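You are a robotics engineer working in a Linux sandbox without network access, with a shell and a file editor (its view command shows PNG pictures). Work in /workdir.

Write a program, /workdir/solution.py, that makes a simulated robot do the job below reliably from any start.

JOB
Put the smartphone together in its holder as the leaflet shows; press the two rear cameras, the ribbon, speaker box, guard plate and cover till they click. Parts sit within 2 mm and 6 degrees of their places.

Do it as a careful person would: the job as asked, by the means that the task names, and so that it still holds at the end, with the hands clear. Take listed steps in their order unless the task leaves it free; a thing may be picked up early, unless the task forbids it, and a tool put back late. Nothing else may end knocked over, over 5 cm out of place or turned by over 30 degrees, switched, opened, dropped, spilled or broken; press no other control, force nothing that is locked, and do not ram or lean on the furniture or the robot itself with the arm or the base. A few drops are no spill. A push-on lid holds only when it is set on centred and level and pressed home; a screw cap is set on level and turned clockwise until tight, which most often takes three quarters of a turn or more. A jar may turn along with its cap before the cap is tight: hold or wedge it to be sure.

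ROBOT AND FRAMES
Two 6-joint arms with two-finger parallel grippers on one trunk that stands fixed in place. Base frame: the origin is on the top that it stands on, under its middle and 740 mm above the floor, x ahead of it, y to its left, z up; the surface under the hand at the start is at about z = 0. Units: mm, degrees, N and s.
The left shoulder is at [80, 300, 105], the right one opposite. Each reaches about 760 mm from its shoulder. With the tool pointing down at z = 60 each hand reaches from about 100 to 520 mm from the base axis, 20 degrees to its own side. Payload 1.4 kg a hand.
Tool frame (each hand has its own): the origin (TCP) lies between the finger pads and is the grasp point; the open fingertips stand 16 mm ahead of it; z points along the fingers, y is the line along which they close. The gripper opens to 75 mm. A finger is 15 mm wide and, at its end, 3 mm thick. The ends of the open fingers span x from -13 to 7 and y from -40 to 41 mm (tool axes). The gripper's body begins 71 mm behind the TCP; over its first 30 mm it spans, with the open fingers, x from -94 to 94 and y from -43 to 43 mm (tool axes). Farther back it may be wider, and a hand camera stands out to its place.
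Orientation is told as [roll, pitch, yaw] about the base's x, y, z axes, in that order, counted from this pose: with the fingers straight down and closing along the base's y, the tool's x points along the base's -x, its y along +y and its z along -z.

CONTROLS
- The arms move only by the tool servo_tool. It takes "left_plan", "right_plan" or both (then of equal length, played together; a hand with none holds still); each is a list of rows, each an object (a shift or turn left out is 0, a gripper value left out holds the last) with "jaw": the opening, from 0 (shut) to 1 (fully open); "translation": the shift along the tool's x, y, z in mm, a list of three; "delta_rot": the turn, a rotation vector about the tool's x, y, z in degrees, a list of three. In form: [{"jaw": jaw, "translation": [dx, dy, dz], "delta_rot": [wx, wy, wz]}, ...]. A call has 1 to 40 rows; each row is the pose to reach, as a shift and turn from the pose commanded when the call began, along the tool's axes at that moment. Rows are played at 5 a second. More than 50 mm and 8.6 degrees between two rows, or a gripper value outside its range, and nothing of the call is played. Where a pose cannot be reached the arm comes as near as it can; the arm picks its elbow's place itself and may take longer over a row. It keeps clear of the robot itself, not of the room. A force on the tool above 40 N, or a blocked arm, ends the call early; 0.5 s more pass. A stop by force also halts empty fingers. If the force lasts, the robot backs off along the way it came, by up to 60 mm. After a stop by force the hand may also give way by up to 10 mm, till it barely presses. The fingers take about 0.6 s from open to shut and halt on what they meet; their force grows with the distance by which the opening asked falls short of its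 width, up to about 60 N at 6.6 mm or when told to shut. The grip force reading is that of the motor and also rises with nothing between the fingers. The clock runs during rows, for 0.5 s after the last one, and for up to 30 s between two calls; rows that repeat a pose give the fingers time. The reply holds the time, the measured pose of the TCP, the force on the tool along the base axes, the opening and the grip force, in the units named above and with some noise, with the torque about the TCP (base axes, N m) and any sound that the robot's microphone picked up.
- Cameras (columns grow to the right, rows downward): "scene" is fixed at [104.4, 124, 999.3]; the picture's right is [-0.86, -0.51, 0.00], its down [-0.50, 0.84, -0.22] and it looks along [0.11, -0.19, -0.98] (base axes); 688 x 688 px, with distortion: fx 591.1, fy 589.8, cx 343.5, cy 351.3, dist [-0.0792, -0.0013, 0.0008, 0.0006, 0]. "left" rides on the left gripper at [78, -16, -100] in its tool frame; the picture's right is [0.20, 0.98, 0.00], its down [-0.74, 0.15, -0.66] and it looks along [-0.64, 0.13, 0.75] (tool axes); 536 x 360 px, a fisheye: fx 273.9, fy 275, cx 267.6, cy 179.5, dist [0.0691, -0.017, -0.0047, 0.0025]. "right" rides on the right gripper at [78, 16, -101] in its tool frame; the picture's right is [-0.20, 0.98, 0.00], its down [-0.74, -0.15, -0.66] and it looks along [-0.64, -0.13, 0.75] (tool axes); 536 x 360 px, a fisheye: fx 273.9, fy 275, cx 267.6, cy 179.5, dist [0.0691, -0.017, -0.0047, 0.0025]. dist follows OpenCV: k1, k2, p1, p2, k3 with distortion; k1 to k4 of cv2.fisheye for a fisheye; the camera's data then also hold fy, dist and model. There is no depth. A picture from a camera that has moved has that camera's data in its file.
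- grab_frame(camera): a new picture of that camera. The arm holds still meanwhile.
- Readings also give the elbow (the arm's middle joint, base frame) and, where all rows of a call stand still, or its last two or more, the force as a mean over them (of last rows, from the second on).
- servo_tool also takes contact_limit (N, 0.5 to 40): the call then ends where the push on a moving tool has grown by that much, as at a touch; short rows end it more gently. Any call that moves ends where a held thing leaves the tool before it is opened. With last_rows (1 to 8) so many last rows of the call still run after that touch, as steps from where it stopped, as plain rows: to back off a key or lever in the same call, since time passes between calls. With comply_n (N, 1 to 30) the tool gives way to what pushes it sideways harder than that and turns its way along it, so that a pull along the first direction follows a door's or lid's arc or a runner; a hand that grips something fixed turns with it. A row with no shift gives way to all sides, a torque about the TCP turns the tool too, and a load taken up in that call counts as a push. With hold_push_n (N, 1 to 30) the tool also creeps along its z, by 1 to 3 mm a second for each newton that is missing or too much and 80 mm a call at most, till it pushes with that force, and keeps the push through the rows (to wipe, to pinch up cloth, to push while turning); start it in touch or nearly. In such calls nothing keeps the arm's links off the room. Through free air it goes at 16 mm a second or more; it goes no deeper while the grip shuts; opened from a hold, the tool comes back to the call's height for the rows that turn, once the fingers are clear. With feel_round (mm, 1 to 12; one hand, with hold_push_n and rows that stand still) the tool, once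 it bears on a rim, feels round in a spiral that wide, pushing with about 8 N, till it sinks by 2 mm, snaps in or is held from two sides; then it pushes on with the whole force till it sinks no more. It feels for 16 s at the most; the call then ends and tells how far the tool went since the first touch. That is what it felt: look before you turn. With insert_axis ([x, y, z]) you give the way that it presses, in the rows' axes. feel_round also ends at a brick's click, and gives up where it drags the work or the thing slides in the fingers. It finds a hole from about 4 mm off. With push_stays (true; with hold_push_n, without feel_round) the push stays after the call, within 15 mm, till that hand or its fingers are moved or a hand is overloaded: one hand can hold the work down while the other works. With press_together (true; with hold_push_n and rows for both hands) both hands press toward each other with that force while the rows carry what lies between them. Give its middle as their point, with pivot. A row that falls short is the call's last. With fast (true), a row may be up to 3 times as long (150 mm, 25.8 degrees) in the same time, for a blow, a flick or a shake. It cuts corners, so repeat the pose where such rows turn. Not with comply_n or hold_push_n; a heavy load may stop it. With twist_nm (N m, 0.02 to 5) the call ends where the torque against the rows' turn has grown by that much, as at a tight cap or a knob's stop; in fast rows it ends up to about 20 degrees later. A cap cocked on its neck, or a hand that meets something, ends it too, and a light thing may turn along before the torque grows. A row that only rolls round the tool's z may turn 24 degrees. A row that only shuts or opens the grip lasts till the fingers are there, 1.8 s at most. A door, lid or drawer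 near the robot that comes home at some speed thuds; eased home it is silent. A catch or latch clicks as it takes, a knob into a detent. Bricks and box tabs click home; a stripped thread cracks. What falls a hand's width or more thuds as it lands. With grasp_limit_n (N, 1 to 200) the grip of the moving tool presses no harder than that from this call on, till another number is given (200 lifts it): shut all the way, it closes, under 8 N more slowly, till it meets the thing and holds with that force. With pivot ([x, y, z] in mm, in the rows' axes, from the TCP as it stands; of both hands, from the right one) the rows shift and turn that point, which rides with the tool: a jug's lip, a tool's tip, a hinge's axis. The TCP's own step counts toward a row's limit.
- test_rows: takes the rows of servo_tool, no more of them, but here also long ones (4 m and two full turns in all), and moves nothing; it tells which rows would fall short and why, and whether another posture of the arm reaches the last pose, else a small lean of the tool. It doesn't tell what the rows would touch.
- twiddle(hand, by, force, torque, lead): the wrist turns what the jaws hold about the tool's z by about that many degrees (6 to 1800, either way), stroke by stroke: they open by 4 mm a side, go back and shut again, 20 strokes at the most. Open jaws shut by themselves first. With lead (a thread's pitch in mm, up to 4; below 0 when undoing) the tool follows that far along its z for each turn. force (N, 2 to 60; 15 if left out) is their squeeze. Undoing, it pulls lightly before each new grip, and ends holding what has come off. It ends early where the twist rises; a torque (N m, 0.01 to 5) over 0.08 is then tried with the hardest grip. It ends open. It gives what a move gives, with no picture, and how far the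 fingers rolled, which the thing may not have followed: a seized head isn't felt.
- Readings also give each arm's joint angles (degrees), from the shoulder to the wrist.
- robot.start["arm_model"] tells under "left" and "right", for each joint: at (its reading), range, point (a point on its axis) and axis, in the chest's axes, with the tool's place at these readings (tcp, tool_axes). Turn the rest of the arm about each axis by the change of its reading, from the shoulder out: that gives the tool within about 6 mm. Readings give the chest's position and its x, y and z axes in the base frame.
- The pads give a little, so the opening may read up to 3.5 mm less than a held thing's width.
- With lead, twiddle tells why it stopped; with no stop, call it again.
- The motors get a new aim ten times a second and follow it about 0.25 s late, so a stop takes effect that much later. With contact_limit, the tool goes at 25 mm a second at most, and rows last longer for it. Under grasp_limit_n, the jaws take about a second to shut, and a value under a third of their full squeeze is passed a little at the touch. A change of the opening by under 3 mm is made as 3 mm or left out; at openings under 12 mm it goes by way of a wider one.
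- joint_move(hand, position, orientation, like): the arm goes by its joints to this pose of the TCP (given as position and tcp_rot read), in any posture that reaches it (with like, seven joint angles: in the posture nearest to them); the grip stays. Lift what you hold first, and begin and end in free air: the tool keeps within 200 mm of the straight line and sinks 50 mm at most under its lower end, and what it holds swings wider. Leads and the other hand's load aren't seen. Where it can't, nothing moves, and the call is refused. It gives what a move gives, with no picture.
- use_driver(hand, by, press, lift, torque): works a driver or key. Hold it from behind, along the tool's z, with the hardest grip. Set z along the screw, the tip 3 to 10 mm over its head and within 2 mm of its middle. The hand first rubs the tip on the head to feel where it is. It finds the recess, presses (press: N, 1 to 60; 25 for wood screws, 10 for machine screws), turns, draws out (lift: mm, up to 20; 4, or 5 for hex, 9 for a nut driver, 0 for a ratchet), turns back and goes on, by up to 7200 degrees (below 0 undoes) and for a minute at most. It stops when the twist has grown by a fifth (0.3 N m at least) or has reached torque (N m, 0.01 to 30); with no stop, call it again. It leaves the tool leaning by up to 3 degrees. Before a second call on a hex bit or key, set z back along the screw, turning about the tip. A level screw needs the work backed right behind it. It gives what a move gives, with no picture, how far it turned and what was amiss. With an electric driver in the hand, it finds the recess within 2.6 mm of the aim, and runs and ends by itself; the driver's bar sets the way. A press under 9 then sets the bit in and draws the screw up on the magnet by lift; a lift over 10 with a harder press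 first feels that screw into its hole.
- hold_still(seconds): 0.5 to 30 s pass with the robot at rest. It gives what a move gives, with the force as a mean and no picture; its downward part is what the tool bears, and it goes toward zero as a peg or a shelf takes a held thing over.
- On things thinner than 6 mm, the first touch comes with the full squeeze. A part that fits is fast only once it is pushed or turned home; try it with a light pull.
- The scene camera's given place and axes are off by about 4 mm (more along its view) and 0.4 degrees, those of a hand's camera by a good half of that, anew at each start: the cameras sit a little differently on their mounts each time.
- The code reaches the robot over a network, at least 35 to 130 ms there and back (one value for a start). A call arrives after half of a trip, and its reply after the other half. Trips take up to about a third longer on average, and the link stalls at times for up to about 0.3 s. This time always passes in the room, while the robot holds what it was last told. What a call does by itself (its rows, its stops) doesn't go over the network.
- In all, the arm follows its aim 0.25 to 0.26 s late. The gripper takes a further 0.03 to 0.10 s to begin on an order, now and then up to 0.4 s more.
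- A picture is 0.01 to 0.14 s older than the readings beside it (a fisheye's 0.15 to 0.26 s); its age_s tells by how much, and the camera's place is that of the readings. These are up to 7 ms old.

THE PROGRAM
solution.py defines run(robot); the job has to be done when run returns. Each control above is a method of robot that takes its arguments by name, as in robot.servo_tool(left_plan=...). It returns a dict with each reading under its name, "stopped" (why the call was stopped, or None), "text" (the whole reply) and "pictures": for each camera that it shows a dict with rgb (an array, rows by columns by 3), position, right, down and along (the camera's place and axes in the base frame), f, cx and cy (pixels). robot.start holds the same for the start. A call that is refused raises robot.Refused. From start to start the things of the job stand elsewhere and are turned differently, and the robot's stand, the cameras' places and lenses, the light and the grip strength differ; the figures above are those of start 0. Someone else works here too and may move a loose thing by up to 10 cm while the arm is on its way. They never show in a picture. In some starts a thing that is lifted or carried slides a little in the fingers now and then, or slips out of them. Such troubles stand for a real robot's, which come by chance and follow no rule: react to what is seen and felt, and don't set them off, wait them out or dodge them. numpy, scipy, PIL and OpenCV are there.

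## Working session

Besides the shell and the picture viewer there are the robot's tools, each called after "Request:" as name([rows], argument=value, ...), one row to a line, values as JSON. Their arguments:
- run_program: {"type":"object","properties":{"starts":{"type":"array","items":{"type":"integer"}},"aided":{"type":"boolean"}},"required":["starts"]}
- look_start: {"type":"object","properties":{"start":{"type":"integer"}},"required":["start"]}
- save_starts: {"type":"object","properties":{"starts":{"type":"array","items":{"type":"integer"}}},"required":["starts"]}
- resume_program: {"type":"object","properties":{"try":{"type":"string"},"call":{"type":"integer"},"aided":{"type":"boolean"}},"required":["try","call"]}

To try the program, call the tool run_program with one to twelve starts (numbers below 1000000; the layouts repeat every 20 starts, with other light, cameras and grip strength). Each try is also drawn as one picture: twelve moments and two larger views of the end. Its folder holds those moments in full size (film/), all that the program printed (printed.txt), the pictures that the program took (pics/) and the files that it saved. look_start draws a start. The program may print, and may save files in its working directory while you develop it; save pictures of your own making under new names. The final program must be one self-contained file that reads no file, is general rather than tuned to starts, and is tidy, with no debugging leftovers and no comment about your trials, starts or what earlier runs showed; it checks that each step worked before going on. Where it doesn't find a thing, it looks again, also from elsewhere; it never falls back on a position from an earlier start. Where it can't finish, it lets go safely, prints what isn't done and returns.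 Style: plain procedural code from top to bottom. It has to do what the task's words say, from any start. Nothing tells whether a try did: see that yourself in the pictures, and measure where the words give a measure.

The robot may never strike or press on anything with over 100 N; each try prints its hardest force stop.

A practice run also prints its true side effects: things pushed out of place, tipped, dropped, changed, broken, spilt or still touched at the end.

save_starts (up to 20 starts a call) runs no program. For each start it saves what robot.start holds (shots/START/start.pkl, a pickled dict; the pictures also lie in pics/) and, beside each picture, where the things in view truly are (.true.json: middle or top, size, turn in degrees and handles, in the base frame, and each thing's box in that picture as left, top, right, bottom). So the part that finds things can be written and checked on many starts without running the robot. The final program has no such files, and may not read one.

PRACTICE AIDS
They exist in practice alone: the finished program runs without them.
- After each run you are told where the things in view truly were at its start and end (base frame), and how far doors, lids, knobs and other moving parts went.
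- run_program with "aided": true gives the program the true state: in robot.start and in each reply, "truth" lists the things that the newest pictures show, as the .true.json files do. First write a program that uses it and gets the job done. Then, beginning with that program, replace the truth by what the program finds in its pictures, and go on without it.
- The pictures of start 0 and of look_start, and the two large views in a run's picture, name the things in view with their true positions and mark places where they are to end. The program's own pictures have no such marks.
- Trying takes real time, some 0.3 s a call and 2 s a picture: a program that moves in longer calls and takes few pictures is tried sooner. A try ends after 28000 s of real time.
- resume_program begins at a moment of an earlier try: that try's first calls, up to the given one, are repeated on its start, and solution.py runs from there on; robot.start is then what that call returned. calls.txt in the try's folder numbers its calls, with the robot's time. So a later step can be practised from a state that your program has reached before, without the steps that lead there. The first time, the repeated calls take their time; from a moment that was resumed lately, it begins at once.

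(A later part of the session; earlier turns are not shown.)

```bash
cd /workdir && ls && cat mk.sh && wc -l src/*.py dev/*.py && cat src/10_geometry.py src/20_models.py
```

```text
__pycache__
dev
mk.sh
pics
runs
shots
solution.py
src
start0
#!/bin/sh
cd /workdir
if [ -n "$1" ]; then cat src/[0-9]*.py dev/harness.py dev/$1.py > solution.py; else cat src/[0-9]*.py > solution.py; fi
python -m py_compile solution.py
  121 src/10_geometry.py
  104 src/20_models.py
  226 src/30_vision.py
  115 src/40_arms.py
   70 src/50_moves.py
   88 src/60_seeing.py
   66 dev/ba.py
   25 dev/cam.py
   21 dev/e1.py
   24 dev/e2.py
   29 dev/e3.py
   24 dev/e4.py
   23 dev/e5.py
   15 dev/e6.py
   74 dev/fing.py
   63 dev/fitted.py
   50 dev/harness.py
   14 dev/kin.py
   37 dev/lib.py
   12 dev/mont.py
   28 dev/orth.py
   69 dev/sfm.py
   62 dev/xlib.py
   15 dev/zoom.py
 1375 total
import cv2
import numpy as np
from scipy.ndimage import gaussian_filter1d
from scipy.spatial import ConvexHull
from scipy.spatial.transform import Rotation

# ---------------------------------------------------------------- poses


def pose(shift=(0, 0, 0), turn=(0, 0, 0)):
    """4 x 4 pose from a shift (mm) and a rotation vector (degrees)."""
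    T = np.eye(4)
    T[:3, :3] = cv2.Rodrigues(np.radians(np.array(turn, float)))[0]
    T[:3, 3] = shift
    return T


def flat(x, y, z=0.0, yaw=0.0):
    return pose((x, y, z), (0, 0, yaw))


def inv(T):
    return np.linalg.inv(T)


def apply(T, points):
    return np.asarray(points, float) @ T[:3, :3].T + T[:3, 3]


def turn_of(T):
    return np.degrees(cv2.Rodrigues(T[:3, :3].copy())[0].ravel())


def gap_to(A, B):
    """Shift and turn, along the outer axes, that take pose B to pose A."""
    return np.r_[A[:3, 3] - B[:3, 3], turn_of(A @ inv(B))]


def yaw_of(T):
    return np.degrees(np.arctan2(T[1, 0], T[0, 0]))


def tilt_of(T):
    return np.degrees(np.arccos(np.clip(T[2, 2], -1, 1)))


def wrap(angle, period=360):
    return (angle + period / 2) % period - period / 2


# ---------------------------------------------------------------- solid models


def solid(corners, colour, side=None, rims=()):
    """A convex solid: its planes, bounding ball, colours and the outlines worth tracking."""
    corners = np.array(corners, float)
    middle = (corners.min(0) + corners.max(0)) / 2
    return {'planes': np.unique(ConvexHull(corners).equations.round(6), axis=0), 'middle': middle,
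            'radius': np.linalg.norm(corners - middle, axis=1).max(), 'rims': rims, 'top': np.array(colour, float),
            'side': np.array(colour, float) * 0.6 if side is None else np.array(side, float)}


def prism(outline, z0, z1, colour, side=None):
    foot, top = (np.c_[outline, np.full(len(outline), z)] for z in (z0, z1))
    return [solid(np.r_[foot, top], colour, side, (top, foot) if z1 - z0 > 0.7 else (top,))]


def box(x0, x1, y0, y1, z0, z1, colour, side=None):
    return prism([(x0, y0), (x1, y0), (x1, y1), (x0, y1)], z0, z1, colour, side)


def block(width, depth, z0, z1, colour, side=None, x=0, y=0):
    return box(x - width / 2, x + width / 2, y - depth / 2, y + depth / 2, z0, z1, colour, side)


def disc(x, y, radius, z0, z1, colour, side=None):
    a = np.arange(20) * np.pi / 10
    return prism(np.c_[x + radius * np.cos(a), y + radius * np.sin(a)], z0, z1, colour, side)


def rounded(width, depth, radius):
    a = np.radians([90 * k + b for k in range(4) for b in (0, 22.5, 45, 67.5, 90)])
    signs = np.repeat([(1, 1), (-1, 1), (-1, -1), (1, -1)], 5, axis=0)
    return signs * (width / 2 - radius, depth / 2 - radius) + radius * np.c_[np.cos(a), np.sin(a)]


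def clipped(width, depth, cut, corner):
    """A rectangle with one corner (0 to 3, counter-clockwise from -x, -y) cut off."""
    points = np.roll([(-1, -1), (1, -1), (1, 1), (-1, 1)], -corner, axis=0) * (width / 2, depth / 2)
    ends = [points[0] + cut * np.sign(points[k] - points[0]) for k in (3, 1)]
    return np.r_[ends, points[1:]]


def ring(outer, inner, z0, z1, colour):
    n = len(outer)
    return [s for k in range(n) for s in prism([outer[k], outer[(k + 1) % n], inner[(k + 1) % n], inner[k]], z0, z1, colour)]


def pocket(x, y, width, depth, wall, z0, z1, colour):
    signs = np.array([(-1, -1), (1, -1), (1, 1), (-1, 1)])
    inner = signs * (width / 2, depth / 2) + (x, y)
    return ring(inner + signs * wall, inner, z0, z1, colour)


def model(solids, spacing):
    """Solids together with points, about `spacing` apart, along their outlines."""
    points, tangents, edge = [], [], []
    for k, s in enumerate(solids):
        for level, rim in enumerate(s['rims']):
            for j, (a, b) in enumerate(zip(rim, np.roll(rim, -1, axis=0))):
                length = np.linalg.norm(b - a)
                if length < 1.7 and len(rim) < 10:
                    continue
                n = max(1, int((length - 1) / spacing))
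                for t in (np.arange(n) + 1) / (n + 1):
                    points.append(a + (b - a) * t)
                    tangents.append((b - a) / length)
                    edge.append((k, level, j, t))
    return {'solids': solids, 'points': np.array(points), 'tangents': np.array(tangents), 'edge': np.array(edge)}


# ---------------------------------------------------------------- the things of the job
# All in mm. The holder and the rests have their origin on the table, parts under their middle; x runs from the
# phone's top to its bottom end.

WOOD, RED, BLUE, GREY, BLACK = (175, 135, 85), (175, 75, 50), (55, 78, 108), (155, 152, 150), (38, 37, 36)
STEEL, GOLD, COPPER, SLATE, TEAL = (175, 172, 168), (190, 150, 65), (185, 125, 90), (92, 94, 96), (45, 125, 135)
GREEN, NAVY, LENS, PALE, CREAM = (45, 110, 65), (45, 95, 125), (45, 52, 85), (165, 167, 163), (185, 172, 148)
TAPE, WHITE, RUBBER = (75, 73, 70), (205, 203, 192), (48, 46, 44)
FLOOR = 11

SHAPES = {
    'holder': model(
        block(220.0, 150.0, 0, 1.2, RED) + block(183.8, 89.8, 1, 7.8, BLUE, BLUE)
        + [s for x in (-1, 1) for y in (-1, 1) for s in disc(85.0 * x, 38.0 * y, 3.0, 8, 9.6, STEEL)]
        + [s for x in (-1, 1) for y in (-1, 1) for s in block(24, 7, 7, 11.0, BLUE, BLUE, x=50 * x, y=37.0 * y)]
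        + [s for x in (-1, 1) for s in block(7, 44, 7, 11.0, BLUE, BLUE, x=76.0 * x)], 5),
    'frame': model(
        prism(rounded(143, 65, 9), 9, FLOOR, GREY)
        + ring(rounded(144.3, 66.1, 8.1), rounded(140.4, 62.1, 6.4), 9, 14.8, BLACK)
        + [s for y in (-1, 1) for s in block(55.0, 10.0, FLOOR, FLOOR + 1 / 10, TAPE, x=9.5, y=14.0 * y)]
        + box(-26.9, -25.7, -32, 32, FLOOR, 13.5, BLACK) + box(44.6, 45.8, -32, 32, FLOOR, 13.5, BLACK)
        + box(-26, 45, 28.6, 32, FLOOR, 13.6, GREY) + box(-26, 45, -32, -28.6, FLOOR, 13.6, GREY)
        + box(45, 71, 16.6, 17.9, FLOOR, 13.2, BLACK)
        + prism([(-71, -15), (-71, -27), (-66, -32), (-59.5, -32), (-59.5, -15)], FLOOR, 12.8, BLACK)
        + [s for y in (-20.0, -27.0) for s in disc(-65.0, y, 1.8, 13, 14.3, GOLD)]
        + pocket(-62.3, 23.2, 14.0, 14.0, 0.6, FLOOR, 12.2, BLACK) + pocket(-47.5, 23.2, 11.0, 11.0, 0.6, FLOOR, 12.2, BLACK)
        + pocket(-64.8, 8.5, 9.0, 9.0, 0.6, FLOOR, 12.2, BLACK) + pocket(-64.8, -6.8, 9.0, 15.0, 0.6, FLOOR, 12.2, BLACK)
        + pocket(58.1, 24.5, 11.0, 11.0, 0.6, FLOOR, 12.2, BLACK), 2.5),
    'coin motor': model(disc(0, 0, 5.0, 0, 2.5, (150, 135, 110)) + disc(0, 0, 4.3, 2, 2.6, (175, 55, 45)), 1),
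    'selfie camera': model(block(8.0, 8.0, 0, 2.3, BLACK) + block(7.9, 7.9, 2, 2.7, GOLD), 1),
    'ear speaker': model(block(7.9, 13.9, 0, 2.4, BLACK) + block(6.0, 11.6, 2, 2.8, (115, 115, 118)), 1),
    'socket board': model(
        prism(clipped(23.5, 47.0, 3.1, 1), 0, 0.6, GREEN)
        + box(-11.3, -4.0, 4.4, 12.5, 0, 2.2, BLACK) + box(4.5, 12.0, 3.1, 11.4, 0, 2.8, STEEL)
        + block(4.5, 10.3, 0, 1.7, BLACK, x=-7.1, y=-12.7) + block(1.3, 9.4, 1, 1.8, GOLD, x=-7.1, y=-12.7), 2),
    'motherboard': model(
        block(31.7, 46.0, 0, 0.6, NAVY, y=-7.7) + box(2.7, 15.8, 15, 30.8, 0, 0.6, NAVY)
        + box(-15.3, 15.4, -10.8, 4.2, 0, 2.3, STEEL) + box(4.7, 13.9, 17.1, 28.4, 0, 2.3, STEEL)
        + box(-13.9, 2.2, -28.0, -12.5, 0, 2.3, COPPER)
        + block(4.4, 10.4, 0, 1.7, BLACK, x=9.3, y=-20.0) + block(1.3, 9.4, 1, 1.8, GOLD, x=9.3, y=-20.0), 2),
    'small camera': model(
        block(10.0, 10.0, 0, 4.8, BLACK) + disc(0, 0, 3.2, 4, 6.3, BLACK) + disc(0, 0, 2.2, 6, 6.5, LENS), 1),
    'large camera': model(
        block(13.1, 13.1, 0, 6.2, STEEL) + disc(0, 0, 5.0, 5, 7.0, BLACK) + disc(0, 0, 4.0, 6, 7.2, LENS), 1),
    'pouch battery': model(
        block(68.8, 55.8, 0, 3.7, (175, 180, 180)) + box(-34.5, -26.8, -28.0, 28.0, 0, 3.9, (200, 170, 35))
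        + box(-33.8, -28.9, 12.7, 21.2, 3, 4.1, BLACK), 3),
    'link ribbon': model(
        block(80, 10.1, 1, 1.8, (180, 115, 60))
        + [s for x in (-1, 1) for s in block(5.8, 11.2, 0, 2.2, WHITE, BLACK, x=42.6 * x)], 2),
    'guard plate': model(
        prism(clipped(31.9, 45.6, 4.4, 0), 0, 0.8, SLATE)
        + box(-11.1, 12.1, -18.2, -5.0, 0, 1.0, COPPER) + pocket(4.0, 8.0, 14.2, 14.2, 0.8, 0, 2.2, BLACK), 2),
    'speaker box': model(
        prism(clipped(23.5, 42.8, 4.5, 2), 0, 1.6, (48, 47, 45)) + box(-6.6, 7.5, 1.9, 17.0, 1, 2.0, STEEL)
        + [s for x in (-1, 1) for s in disc(7.0 * x, -17.1, 1.6, 1, 2.0, GOLD)], 2),
    'finger reader': model(disc(0, 0, 6.3, 0, 2.1, (140, 138, 132)) + disc(0, 0, 5.8, 1, 2.4, WHITE), 1),
    'rear cover': model(
        prism(rounded(146.8, 68.8, 9.3), 0, 6.6, TEAL, (28, 62, 62)) + disc(-50.0, 0, 7.5, 6, 6.7, (150, 135, 110))
        + prism(rounded(32.0, 17.5, 3.5) + (-55.6, 23.3), 6, 8.2, BLACK)
        + disc(-62.4, 23.3, 5.5, 8, 8.6, STEEL) + disc(-62.4, 23.3, 4.5, 8, 8.7, LENS)
        + disc(-47.6, 23.3, 4.4, 8, 8.6, STEEL) + disc(-47.6, 23.3, 3.2, 8, 8.7, LENS), 3),
}
# Each part's rest, its place there and the size of the pedestal under it.
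ON_REST = {
    'coin motor': ('large rest', (52.3, 70.4, 11), (6.0, 6.0)),
    'socket board': ('large rest', (-42.1, -15.3, 11), (14.0, 28.0)),
    'pouch battery': ('large rest', (-32.0, 70.2, 11), (41.0, 33.0)),
    'link ribbon': ('large rest', (0.0, -85.2, 9), (54.0, 6.5)),
    'speaker box': ('large rest', (38.3, -14.9, 11), (14.0, 26.0)),
    'selfie camera': ('small rest', (0.1, -14.9, 11), (5.0, 5.0)),
    'ear speaker': ('small rest', (-55.1, -14.9, 11), (5.0, 8.5)),
    'motherboard': ('small rest', (-42.3, 71.3, 11), (19.0, 37.0)),
    'small camera': ('small rest', (35.3, -80.1, 11), (6.0, 6.0)),
    'large camera': ('small rest', (-40.0, -80.2, 11), (8.0, 8.0)),
    'guard plate': ('small rest', (38.2, 68.4, 11), (19.0, 27.0)),
    'finger reader': ('small rest', (55.3, -15.0, 11), (7.5, 7.5)),
}


def rest(name, colour):
    pedestals = [block(*size, 2, 11, colour, x=x, y=y)[0] for where, (x, y, _), size in ON_REST.values() if where == name]
    return model(block(170, 230, 0, 3, colour) + pedestals, 3)


SHAPES.update({'small rest': rest('small rest', PALE), 'large rest': rest('large rest', CREAM)})

# A finger's cross-sections: z, then x of its far and near side, how far its far side stands back, and its thickness.
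FINGER_CUTS = ((15.0, -3.8, 6.5, 0, 2.7), (10.1, -9.5, 6.5, 0, 3.7), (-12.0, -29.4, 6.5, 0.9, 7.5),
               (-50, -60.7, 6.6, 2.8, 23.2), (-72, -60.7, 6.6, 2.8, 34))
TIP = FINGER_CUTS[0][0]


def finger(side):
    cuts = [np.array([(far, side * back, z), (near, 0, z), (near, side * thick, z), (far, side * (back + 1.5), z)])
            for z, far, near, back, thick in FINGER_CUTS]
    return model([solid(np.r_[a, b], RUBBER, RUBBER, (np.r_[a[:2], b[1::-1]], np.r_[a[2:], b[:1:-1]]) if a[0, 2] > -40 else ())
                  for a, b in zip(cuts, cuts[1:])], 1.5)


FINGERS = {side: finger(side) for side in (-1, 1)}
PALM = model(box(-30, 18, -62, 62, -130, -64, RUBBER, RUBBER), 50)
```

```bash
cd /workdir && cat src/00*.py 2>/dev/null; cat src/30_vision.py src/40_arms.py
```

```text
# ---------------------------------------------------------------- cameras


def project(lens, X):
    """Pixels of points given in the camera's axes."""
    d = lens['dist']
    r = np.hypot(X[..., 0], X[..., 1]) + 1e-9
    if lens['model'] == 'fisheye':
        a = np.arctan2(r, X[..., 2])
        s = a * (1 + a * a * (d[0] + a * a * (d[1] + a * a * (d[2] + a * a * d[3])))) / r
        x, y = X[..., 0] * s, X[..., 1] * s
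    else:
        z = np.maximum(X[..., 2], r * 0.7)
        x, y = X[..., 0] / z, X[..., 1] / z
        q = x * x + y * y
        s = 1 + q * (d[0] + q * (d[1] + q * d[4]))
        x, y = x * s + 2 * d[2] * x * y + d[3] * (q + 2 * x * x), y * s + d[2] * (q + 2 * y * y) + 2 * d[3] * x * y
    return np.stack([lens['f'] * x + lens['cx'], lens['fy'] * y + lens['cy']], -1)


def rays_of(lens, pixels):
    """Unit rays through the pixels of a hand camera."""
    d = lens['dist']
    x, y = (pixels[..., 0] - lens['cx']) / lens['f'], (pixels[..., 1] - lens['cy']) / lens['fy']
    r = np.hypot(x, y) + 1e-9
    a = r
    for _ in range(5):
        a = r / (1 + a * a * (d[0] + a * a * (d[1] + a * a * (d[2] + a * a * d[3]))))
    return np.stack([x / r * np.sin(a), y / r * np.sin(a), np.cos(a)], -1)


def camera_pose(picture):
    T = np.eye(4)
    T[:3, :3] = Rotation.from_matrix(np.array([picture['right'], picture['down'], picture['along']]).T).as_matrix()
    T[:3, 3] = picture['position']
    return T


def sample(image, pixels):
    pixels = pixels.astype(np.float32)
    return cv2.remap(image, pixels[..., 0], pixels[..., 1], cv2.INTER_CUBIC, borderMode=cv2.BORDER_REPLICATE)


def cast(rays, bodies):
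    """Colour, distance and body number met by each ray. Bodies are (model, pose in the camera's axes)."""
    shape = rays.shape[:-1]
    rays = rays.reshape(-1, 3)
    colour = np.tile(np.array(WOOD, float), (len(rays), 1))
    depth, owner = np.full(len(rays), np.inf), np.full(len(rays), -1)
    for number, (body, T) in enumerate(bodies):
        eye, local = inv(T)[:3, 3], rays @ T[:3, :3]
        for s in body['solids']:
            away = s['middle'] - eye
            clear = away @ away - s['radius'] ** 2
            near = np.flatnonzero(local @ away > np.sqrt(clear)) if clear > 0 else np.arange(len(rays))
            if not len(near):
                continue
            normals = s['planes'][:, :3]
            slope = normals @ local[near].T + 1e-12
            t = -(normals @ eye + s['planes'][:, 3])[:, None] / slope
            entries = np.where(slope < 0, t, -np.inf)
            enter, leave = entries.max(0), np.where(slope > 0, t, np.inf).min(0)
            hit = (enter < leave) & (enter > 0) & (enter < depth[near])
            on_top = normals[entries[:, hit].argmax(0), 2] > 0.9
            depth[near[hit]], owner[near[hit]] = enter[hit], number
            colour[near[hit]] = np.where(on_top[:, None], s['top'], s['side'])
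    return colour.reshape(shape + (3,)), depth.reshape(shape), owner.reshape(shape)


# ---------------------------------------------------------------- fitting models to edges


def edge_scores(view, bodies, movers, reach, blur=0.8):
    """How well the picture matches the models across each visible edge point of the bodies `movers`, for
    shifts of up to `reach` pixels."""
    lens = view['lens']
    X = np.concatenate([apply(bodies[k][1], bodies[k][0]['points']) for k in movers])
    along = np.concatenate([bodies[k][0]['tangents'] @ bodies[k][1][:3, :3].T for k in movers])
    source = np.concatenate([[(k, j) for j in range(len(bodies[k][0]['points']))] for k in movers])
    at = project(lens, X)
    height, width = view['image'].shape[:2]
    keep = np.flatnonzero((at > 4).all(1) & (at < (width - 5, height - 5)).all(1))
    distance = np.linalg.norm(X[keep], axis=1)
    keep = keep[cast(X[keep] / distance[:, None], bodies)[1] > distance - 0.05]
    if len(keep) < 3:
        return None
    X, at, source = X[keep], at[keep], source[keep]
    along = project(lens, X + 0.1 * along[keep]) - at
    along /= np.linalg.norm(along, axis=1, keepdims=True) + 1e-9
    across = along[:, ::-1] * (1, -1)
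    step = blur / 2
    half = np.arange(-8.5, 9) * step
    colours = cast(rays_of(lens, at[:, None] + half[:, None] * across[:, None]), bodies)[0]
    own = np.linalg.norm(colours[:, 9] - colours[:, 8], axis=1)
    expected = np.diff(gaussian_filter1d(colours, 2.2, axis=1, mode='nearest'), axis=1)
    window = np.exp(-0.5 * (np.arange(-8, 9) / 4.0) ** 2)[:, None]
    n = int(np.ceil(reach / step))
    line = at[:, None] + (np.arange(-8.5 - n, 9 + n) * step)[:, None] * across[:, None]
    seen = sum(sample(view['image'], line + k * blur * along[:, None]) for k in (-1, 0, 1)) / 3
    seen = np.diff(gaussian_filter1d(seen, 2 * np.sqrt(max(0.1, 1 - (0.8 / blur) ** 2)), axis=1, mode='nearest'), axis=1)
    seen = np.lib.stride_tricks.sliding_window_view(seen, 17, axis=1)
    strength = np.sqrt((window * expected ** 2).sum((1, 2))) + 1e-6
    match = np.einsum('nsck,nkc->ns', seen, window * expected) / strength[:, None]
    energy = np.einsum('nsck,k->ns', seen ** 2, window[:, 0])
    good = (own > 20) & (strength > 6)
    if good.sum() < 3:
        return None
    return {'X': X[good], 'at': at[good], 'across': across[good], 'source': source[good], 'step': step,
            'match': match[good], 'score': (match / np.sqrt(energy + 30))[good]}


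def pixel_shifts(view, edges, T):
    """Pixels by which each edge point moves across its edge per mm and degree of pose T, in T's own axes."""
    columns = []
    for unit in np.eye(6) * 0.01:
        moved = apply(T @ pose(unit[:3], unit[3:]) @ inv(T), edges['X'])
        columns.append(((project(view['lens'], moved) - edges['at']) * edges['across']).sum(1) / 0.01)
    return np.array(columns).T


def nearest_peaks(edges, guess, radius):
    """Shift, in pixels, and score of the best match within `radius` of each guess."""
    match, step = edges['match'], edges['step']
    shifts = (np.arange(match.shape[1]) - match.shape[1] // 2) * step
    peak = np.zeros(match.shape, bool)
    peak[:, 1:-1] = (match[:, 1:-1] >= match[:, :-2]) & (match[:, 1:-1] > match[:, 2:])
    merit = np.where(peak & (edges['score'] > 0.45), edges['score'], 0) * np.maximum(0, 1 - ((shifts - guess[:, None]) / radius) ** 2)
    k, rows = np.clip(merit.argmax(1), 1, len(shifts) - 2), np.arange(len(match))
    a, b, c = (match[rows, k + j] for j in (-1, 0, 1))
    fine = np.clip(0.5 * (a - c) / np.minimum(a - 2 * b + c, -1e-6), -1, 1)
    return shifts[k] + fine * step, np.where(merit[rows, k] > 0, edges['score'][rows, k], 0)


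def fit(view, bodies, movers, spread, reach=3.0, pivot=None):
    """Move the bodies `movers`, as one, until their edges lie on the picture's.

    `spread` is the doubt about their pose (3 x mm, 3 x degrees) in the axes of `pivot`, or of the first mover.
    Returns all bodies anew and the share of the edge points that were confirmed."""
    bodies = list(bodies)
    T = bodies[movers[0]][1] if pivot is None else pivot
    spread, total, share = np.maximum(spread, 1e-3), np.zeros(6), 0.0
    passes = [r for r in (reach, reach / 3) if r > 3.5] + [3.0, 1.6]
    for r in passes:
        edges = edge_scores(view, bodies, movers, r + 1, max(0.8, r / 10))
        if edges is None:
            return bodies, 0.0
        J = pixel_shifts(view, edges, T)
        change, rows, last = np.zeros(6), np.arange(len(J)), edges['score'].shape[1] - 1
        if r == reach and r > 3.5:
            rng = np.random.default_rng(0)
            scale = np.minimum(spread, r / 2 / (np.sqrt((J ** 2).mean(0)) + 1e-6))
            best = change[None]
            for shrink in (1, 0.5, 0.25, 0.12):
                tries = np.r_[best, best[rng.integers(len(best), size=1500)] + rng.normal(size=(1500, 6)) * scale * shrink]
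                k = np.clip(np.rint(tries @ J.T / edges['step']).astype(int) + last // 2, 0, last)
                merit = (np.maximum(edges['score'], 0) ** 2)[rows, k].mean(1) - 0.004 * ((tries / spread) ** 2).sum(1)
                best = tries[np.argsort(-merit)[:12]]
            change = best[0]
        for radius in np.geomspace(min(r, 4.0), max(1.0, min(r, 4.0) / 2.5), 5):
            shift, score = nearest_peaks(edges, J @ change, radius * 1.3)
            miss = shift - J @ change
            weight = score ** 3 / (1 + (miss / (radius / 3)) ** 2) / 0.4 ** 2
            normal = J.T @ (weight[:, None] * J) + np.diag(spread ** -2.0)
            change = np.linalg.solve(normal, J.T @ (weight * shift) - total / spread ** 2)
        share = np.mean((score > 0.6) & (abs(miss) < 0.7))
        motion = T @ pose(change[:3], change[3:]) @ inv(T)
        T, total = motion @ T, total + change
        for k in movers:
            bodies[k] = (bodies[k][0], motion @ bodies[k][1])
    return bodies, share


# ---------------------------------------------------------------- searching a picture


def tints(image, valid, width):
    """Hue, saturation and local brightness, each as a difference from the surroundings."""
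    logs = np.log(np.maximum(image, 0) + 20).astype(np.float32)
    planes = np.dstack([logs[..., 0] - logs[..., 1], logs[..., 2] - logs[..., 1], logs[..., 1] / 2]) * valid[..., None]
    weight = cv2.GaussianBlur(valid.astype(np.float32), (0, 0), width) + 1e-4
    return ((planes - cv2.GaussianBlur(planes, (0, 0), width) / weight[..., None]) * valid[..., None]).astype(np.float32)


def ground_grid(half, step):
    x, y = np.meshgrid(*(np.arange(-int(h / step), int(h / step) + 1) * step for h in half))
    return np.dstack([x, y, np.zeros_like(x)])


def search(view, bodies, area, half, ground=WOOD):
    """Where the bodies, posed about their common origin, are seen within `half` (x, y) of the pose `area` and on
    its plane, in any heading. Returns up to three (score, pose), the best first."""
    size = abs(np.concatenate([apply(T, body['points']) for body, T in bodies])).max(0)
    step = max(0.6, np.sqrt(size[0] * size[1]) / 20)
    grid = ground_grid(size[:2] + 5 * step, step / 3)
    rays = grid - (0, 0, 3000)
    colours, _, owner = cast(rays / np.linalg.norm(rays, axis=2, keepdims=True), [(b, pose((0, 0, -3000)) @ T) for b, T in bodies])
    colours[owner < 0] = ground
    colours = cv2.GaussianBlur(colours, (0, 0), 2.5)
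    reach = int(np.hypot(*size[:2]) / step) + 6
    points = ground_grid(np.array(half) + reach * step, step)
    X = apply(inv(view['camera']) @ area, points + (0, 0, size[2] * 0.7))
    at = project(view['lens'], X)
    height, width = view['image'].shape[:2]
    valid = (at > 1).all(2) & (at < (width - 2, height - 2)).all(2) & (X[..., 2] > 0.4 * np.linalg.norm(X, axis=2))
    if view['blockers']:
        clear = cast(X / np.linalg.norm(X, axis=2, keepdims=True), view['blockers'])[2] < 0
        valid &= cv2.erode(clear.astype(np.uint8), np.ones((3, 3))) > 0
    image = tints(cv2.GaussianBlur(sample(cv2.GaussianBlur(view['image'], (0, 0), 0.8), at), (0, 0), 0.6), valid, 5)
    energy = (image ** 2).sum(2)
    found = []
    for yaw in range(-180, 180, 6):
        spots = apply(flat(0, 0, 0, -yaw), ground_grid([(reach + 0.5) * step] * 2, step))[..., :2] * 3 / step
        inside = (abs(spots) < np.array(grid.shape[1::-1]) // 2).all(2)
        pattern = tints(sample(colours, spots + np.array(grid.shape[1::-1]) // 2), inside, 5)
        own = (pattern ** 2).sum()
        local = np.maximum(cv2.matchTemplate(energy, inside.astype(np.float32), cv2.TM_CCORR), 0)
        score = cv2.matchTemplate(image, pattern, cv2.TM_CCORR) / np.sqrt(own * (local + 0.1 * own))
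        row, column = np.unravel_index(score.argmax(), score.shape)
        found.append((score.max(), area @ flat(*points[row + reach, column + reach], yaw)))
    best = []
    for score, T in sorted(found, key=lambda f: -f[0]):
        if all(np.linalg.norm(gap_to(T, other)[:3]) > min(size[:2]) or abs(wrap(yaw_of(T) - yaw_of(other))) > 30 for _, other in best):
            best.append((score, T))
    return best[:3]


# ---------------------------------------------------------------- arms

DOWN = np.diag([-1.0, 1.0, -1.0, 1.0])
FULL_GAP = 75.0
FRICTION = np.array([0.33, 1.44, 1.3, 0.7, 0.58, 0.52])  # degrees by which each joint trails its aim


def tool_pose(reply, side):
    T = pose(reply[side + '_position'])
    T[:3, :3] = Rotation.from_euler('xyz', reply[side + '_tcp_rot'], degrees=True).as_matrix()
    return T @ DOWN


def make_arm(robot, side, things):
    spec, chest = robot.start['arm_model'][side], np.array(robot.start['chest position'])
    joints = [k for k, axis in enumerate(spec['axis']) if any(axis)]
    axes, tool = np.array(spec['axis'])[joints], pose(chest + spec['tcp'])
    tool[:3, :3] = Rotation.from_matrix(np.array(spec['tool_axes']).T).as_matrix()
    arm = {'robot': robot, 'side': side, 'things': things, 'sees': {}, 'tool': tool,
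           'axes': axes / np.linalg.norm(axes, axis=1, keepdims=True), 'points': np.array(spec['point'])[joints] + chest,
           'zero': np.array(spec['at'])[joints], 'limits': np.array(spec['range'])[joints]}
    arm['joints'] = arm['zero']
    note(arm, robot.start)
    arm['aim'], arm['trail'] = arm['joints'], FRICTION * 0
    arm['mount'] = inv(arm['pose']) @ camera_pose(robot.start['pictures'][side])
    return arm


def forward(arm, q):
    """The tool's pose at the joint angles q, and the fingertips' shift and turn per degree of each joint."""
    T, axes, points = np.eye(4), [], []
    for axis, point, angle in zip(arm['axes'], arm['points'], q - arm['zero']):
        axes.append(T[:3, :3] @ axis)
        points.append(apply(T, point))
        step = pose(turn=axis * angle)
        step[:3, 3] = point - step[:3, :3] @ point
        T = T @ step
    T = T @ arm['tool']
    return T, np.c_[np.radians(np.cross(axes, apply(T, (0, 0, TIP)) - points)), axes].T


def inverse(arm, goal, q=None):
    """Joint angles that put the tool at `goal`, or None."""
    if q is None:
        away = goal[:2, 3] - arm['points'][0, :2]
        heading, sense = np.degrees(np.arctan2(away[1], away[0])), arm['axes'][0, 2]
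        q = np.array([heading * sense, 35, 90, 55, 90, wrap(heading - yaw_of(goal @ DOWN)) * sense])
    tip = pose((0, 0, TIP))
    for _ in range(25):
        T, J = forward(arm, q)
        miss = gap_to(goal @ tip, T @ tip)
        if abs(miss).max() < 0.002:
            return np.r_[q[:5], wrap(q[5])]
        step = np.linalg.solve(J.T @ J + 1e-4 * np.eye(6), J.T @ miss)
        q = q + step * min(1, 20 / abs(step).max())
    return None


def leeway(arm, q):
    """Degrees that the joints keep from their limits."""
    return -np.inf if q is None else min((q - arm['limits'][:, 0]).min(), (arm['limits'][:, 1] - q).min())


def note(arm, reply):
    side = arm['side']
    arm['pose'], arm['gap'] = tool_pose(reply, side), reply[side + '_finger_gap']
    arm['force'] = np.array(reply.get(side + '_mean force', reply[side + '_contact_force']))
    q = inverse(arm, arm['pose'], arm['joints'])
    arm['joints'] = np.delete(reply[side + '_joint angles'], 2) if q is None else q


def play(arm, aims, gap=None, **options):
    """Send the arm through a list of joint aims, a row each, and return the replies' text."""
    text = ''
    for first in range(0, len(aims), 40):
        start, rows = forward(arm, arm['aim'])[0], []
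        for q in aims[first:first + 40]:
            step = inv(start) @ forward(arm, q)[0]
            rows.append({'translation': step[:3, 3].tolist(), 'delta_rot': turn_of(step).tolist()})
            if gap is not None:
                rows[-1]['jaw'] = float(np.clip(gap / FULL_GAP, 0, 1))
        reply = arm['robot'].servo_tool(**{arm['side'] + '_plan': rows}, **options)
        note(arm, reply)
        text += reply['text']
        if reply['stopped']:
            arm['aim'] = arm['joints']
            break
        arm['aim'] = q
    return text


def steps(arm, start, end, stride=40.0):
    """Joint aims from `start` to `end`, with the fingertips' height changing evenly and no row too long."""
    heights = [forward(arm, q)[0][2, 3] for q in (start, end)]
    count = 1
    while True:
        aims, poses = [], [forward(arm, start)[0]]
        for t in np.arange(1, count + 1) / count:
            q = start + (end - start) * t
            T = forward(arm, q)[0]
            T[2, 3] = np.interp(t, (0, 1), heights)
            level = inverse(arm, T, q)
            aims.append(level if leeway(arm, level) > 1 else q)
            poses.append(forward(arm, aims[-1])[0])
        gaps = np.array([gap_to(a, b) for a, b in zip(poses, poses[1:])])
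        excess = max(np.linalg.norm(gaps[:, :3], axis=1).max() / stride, np.linalg.norm(gaps[:, 3:], axis=1).max() / 8)
        if excess <= 1:
            return aims
        count = max(count + 1, int(np.ceil(count * excess)))


def chain(arm, stops, stride=40.0):
    return [q for a, b in zip([arm['aim']] + stops, stops) for q in steps(arm, a, b, stride)]
```

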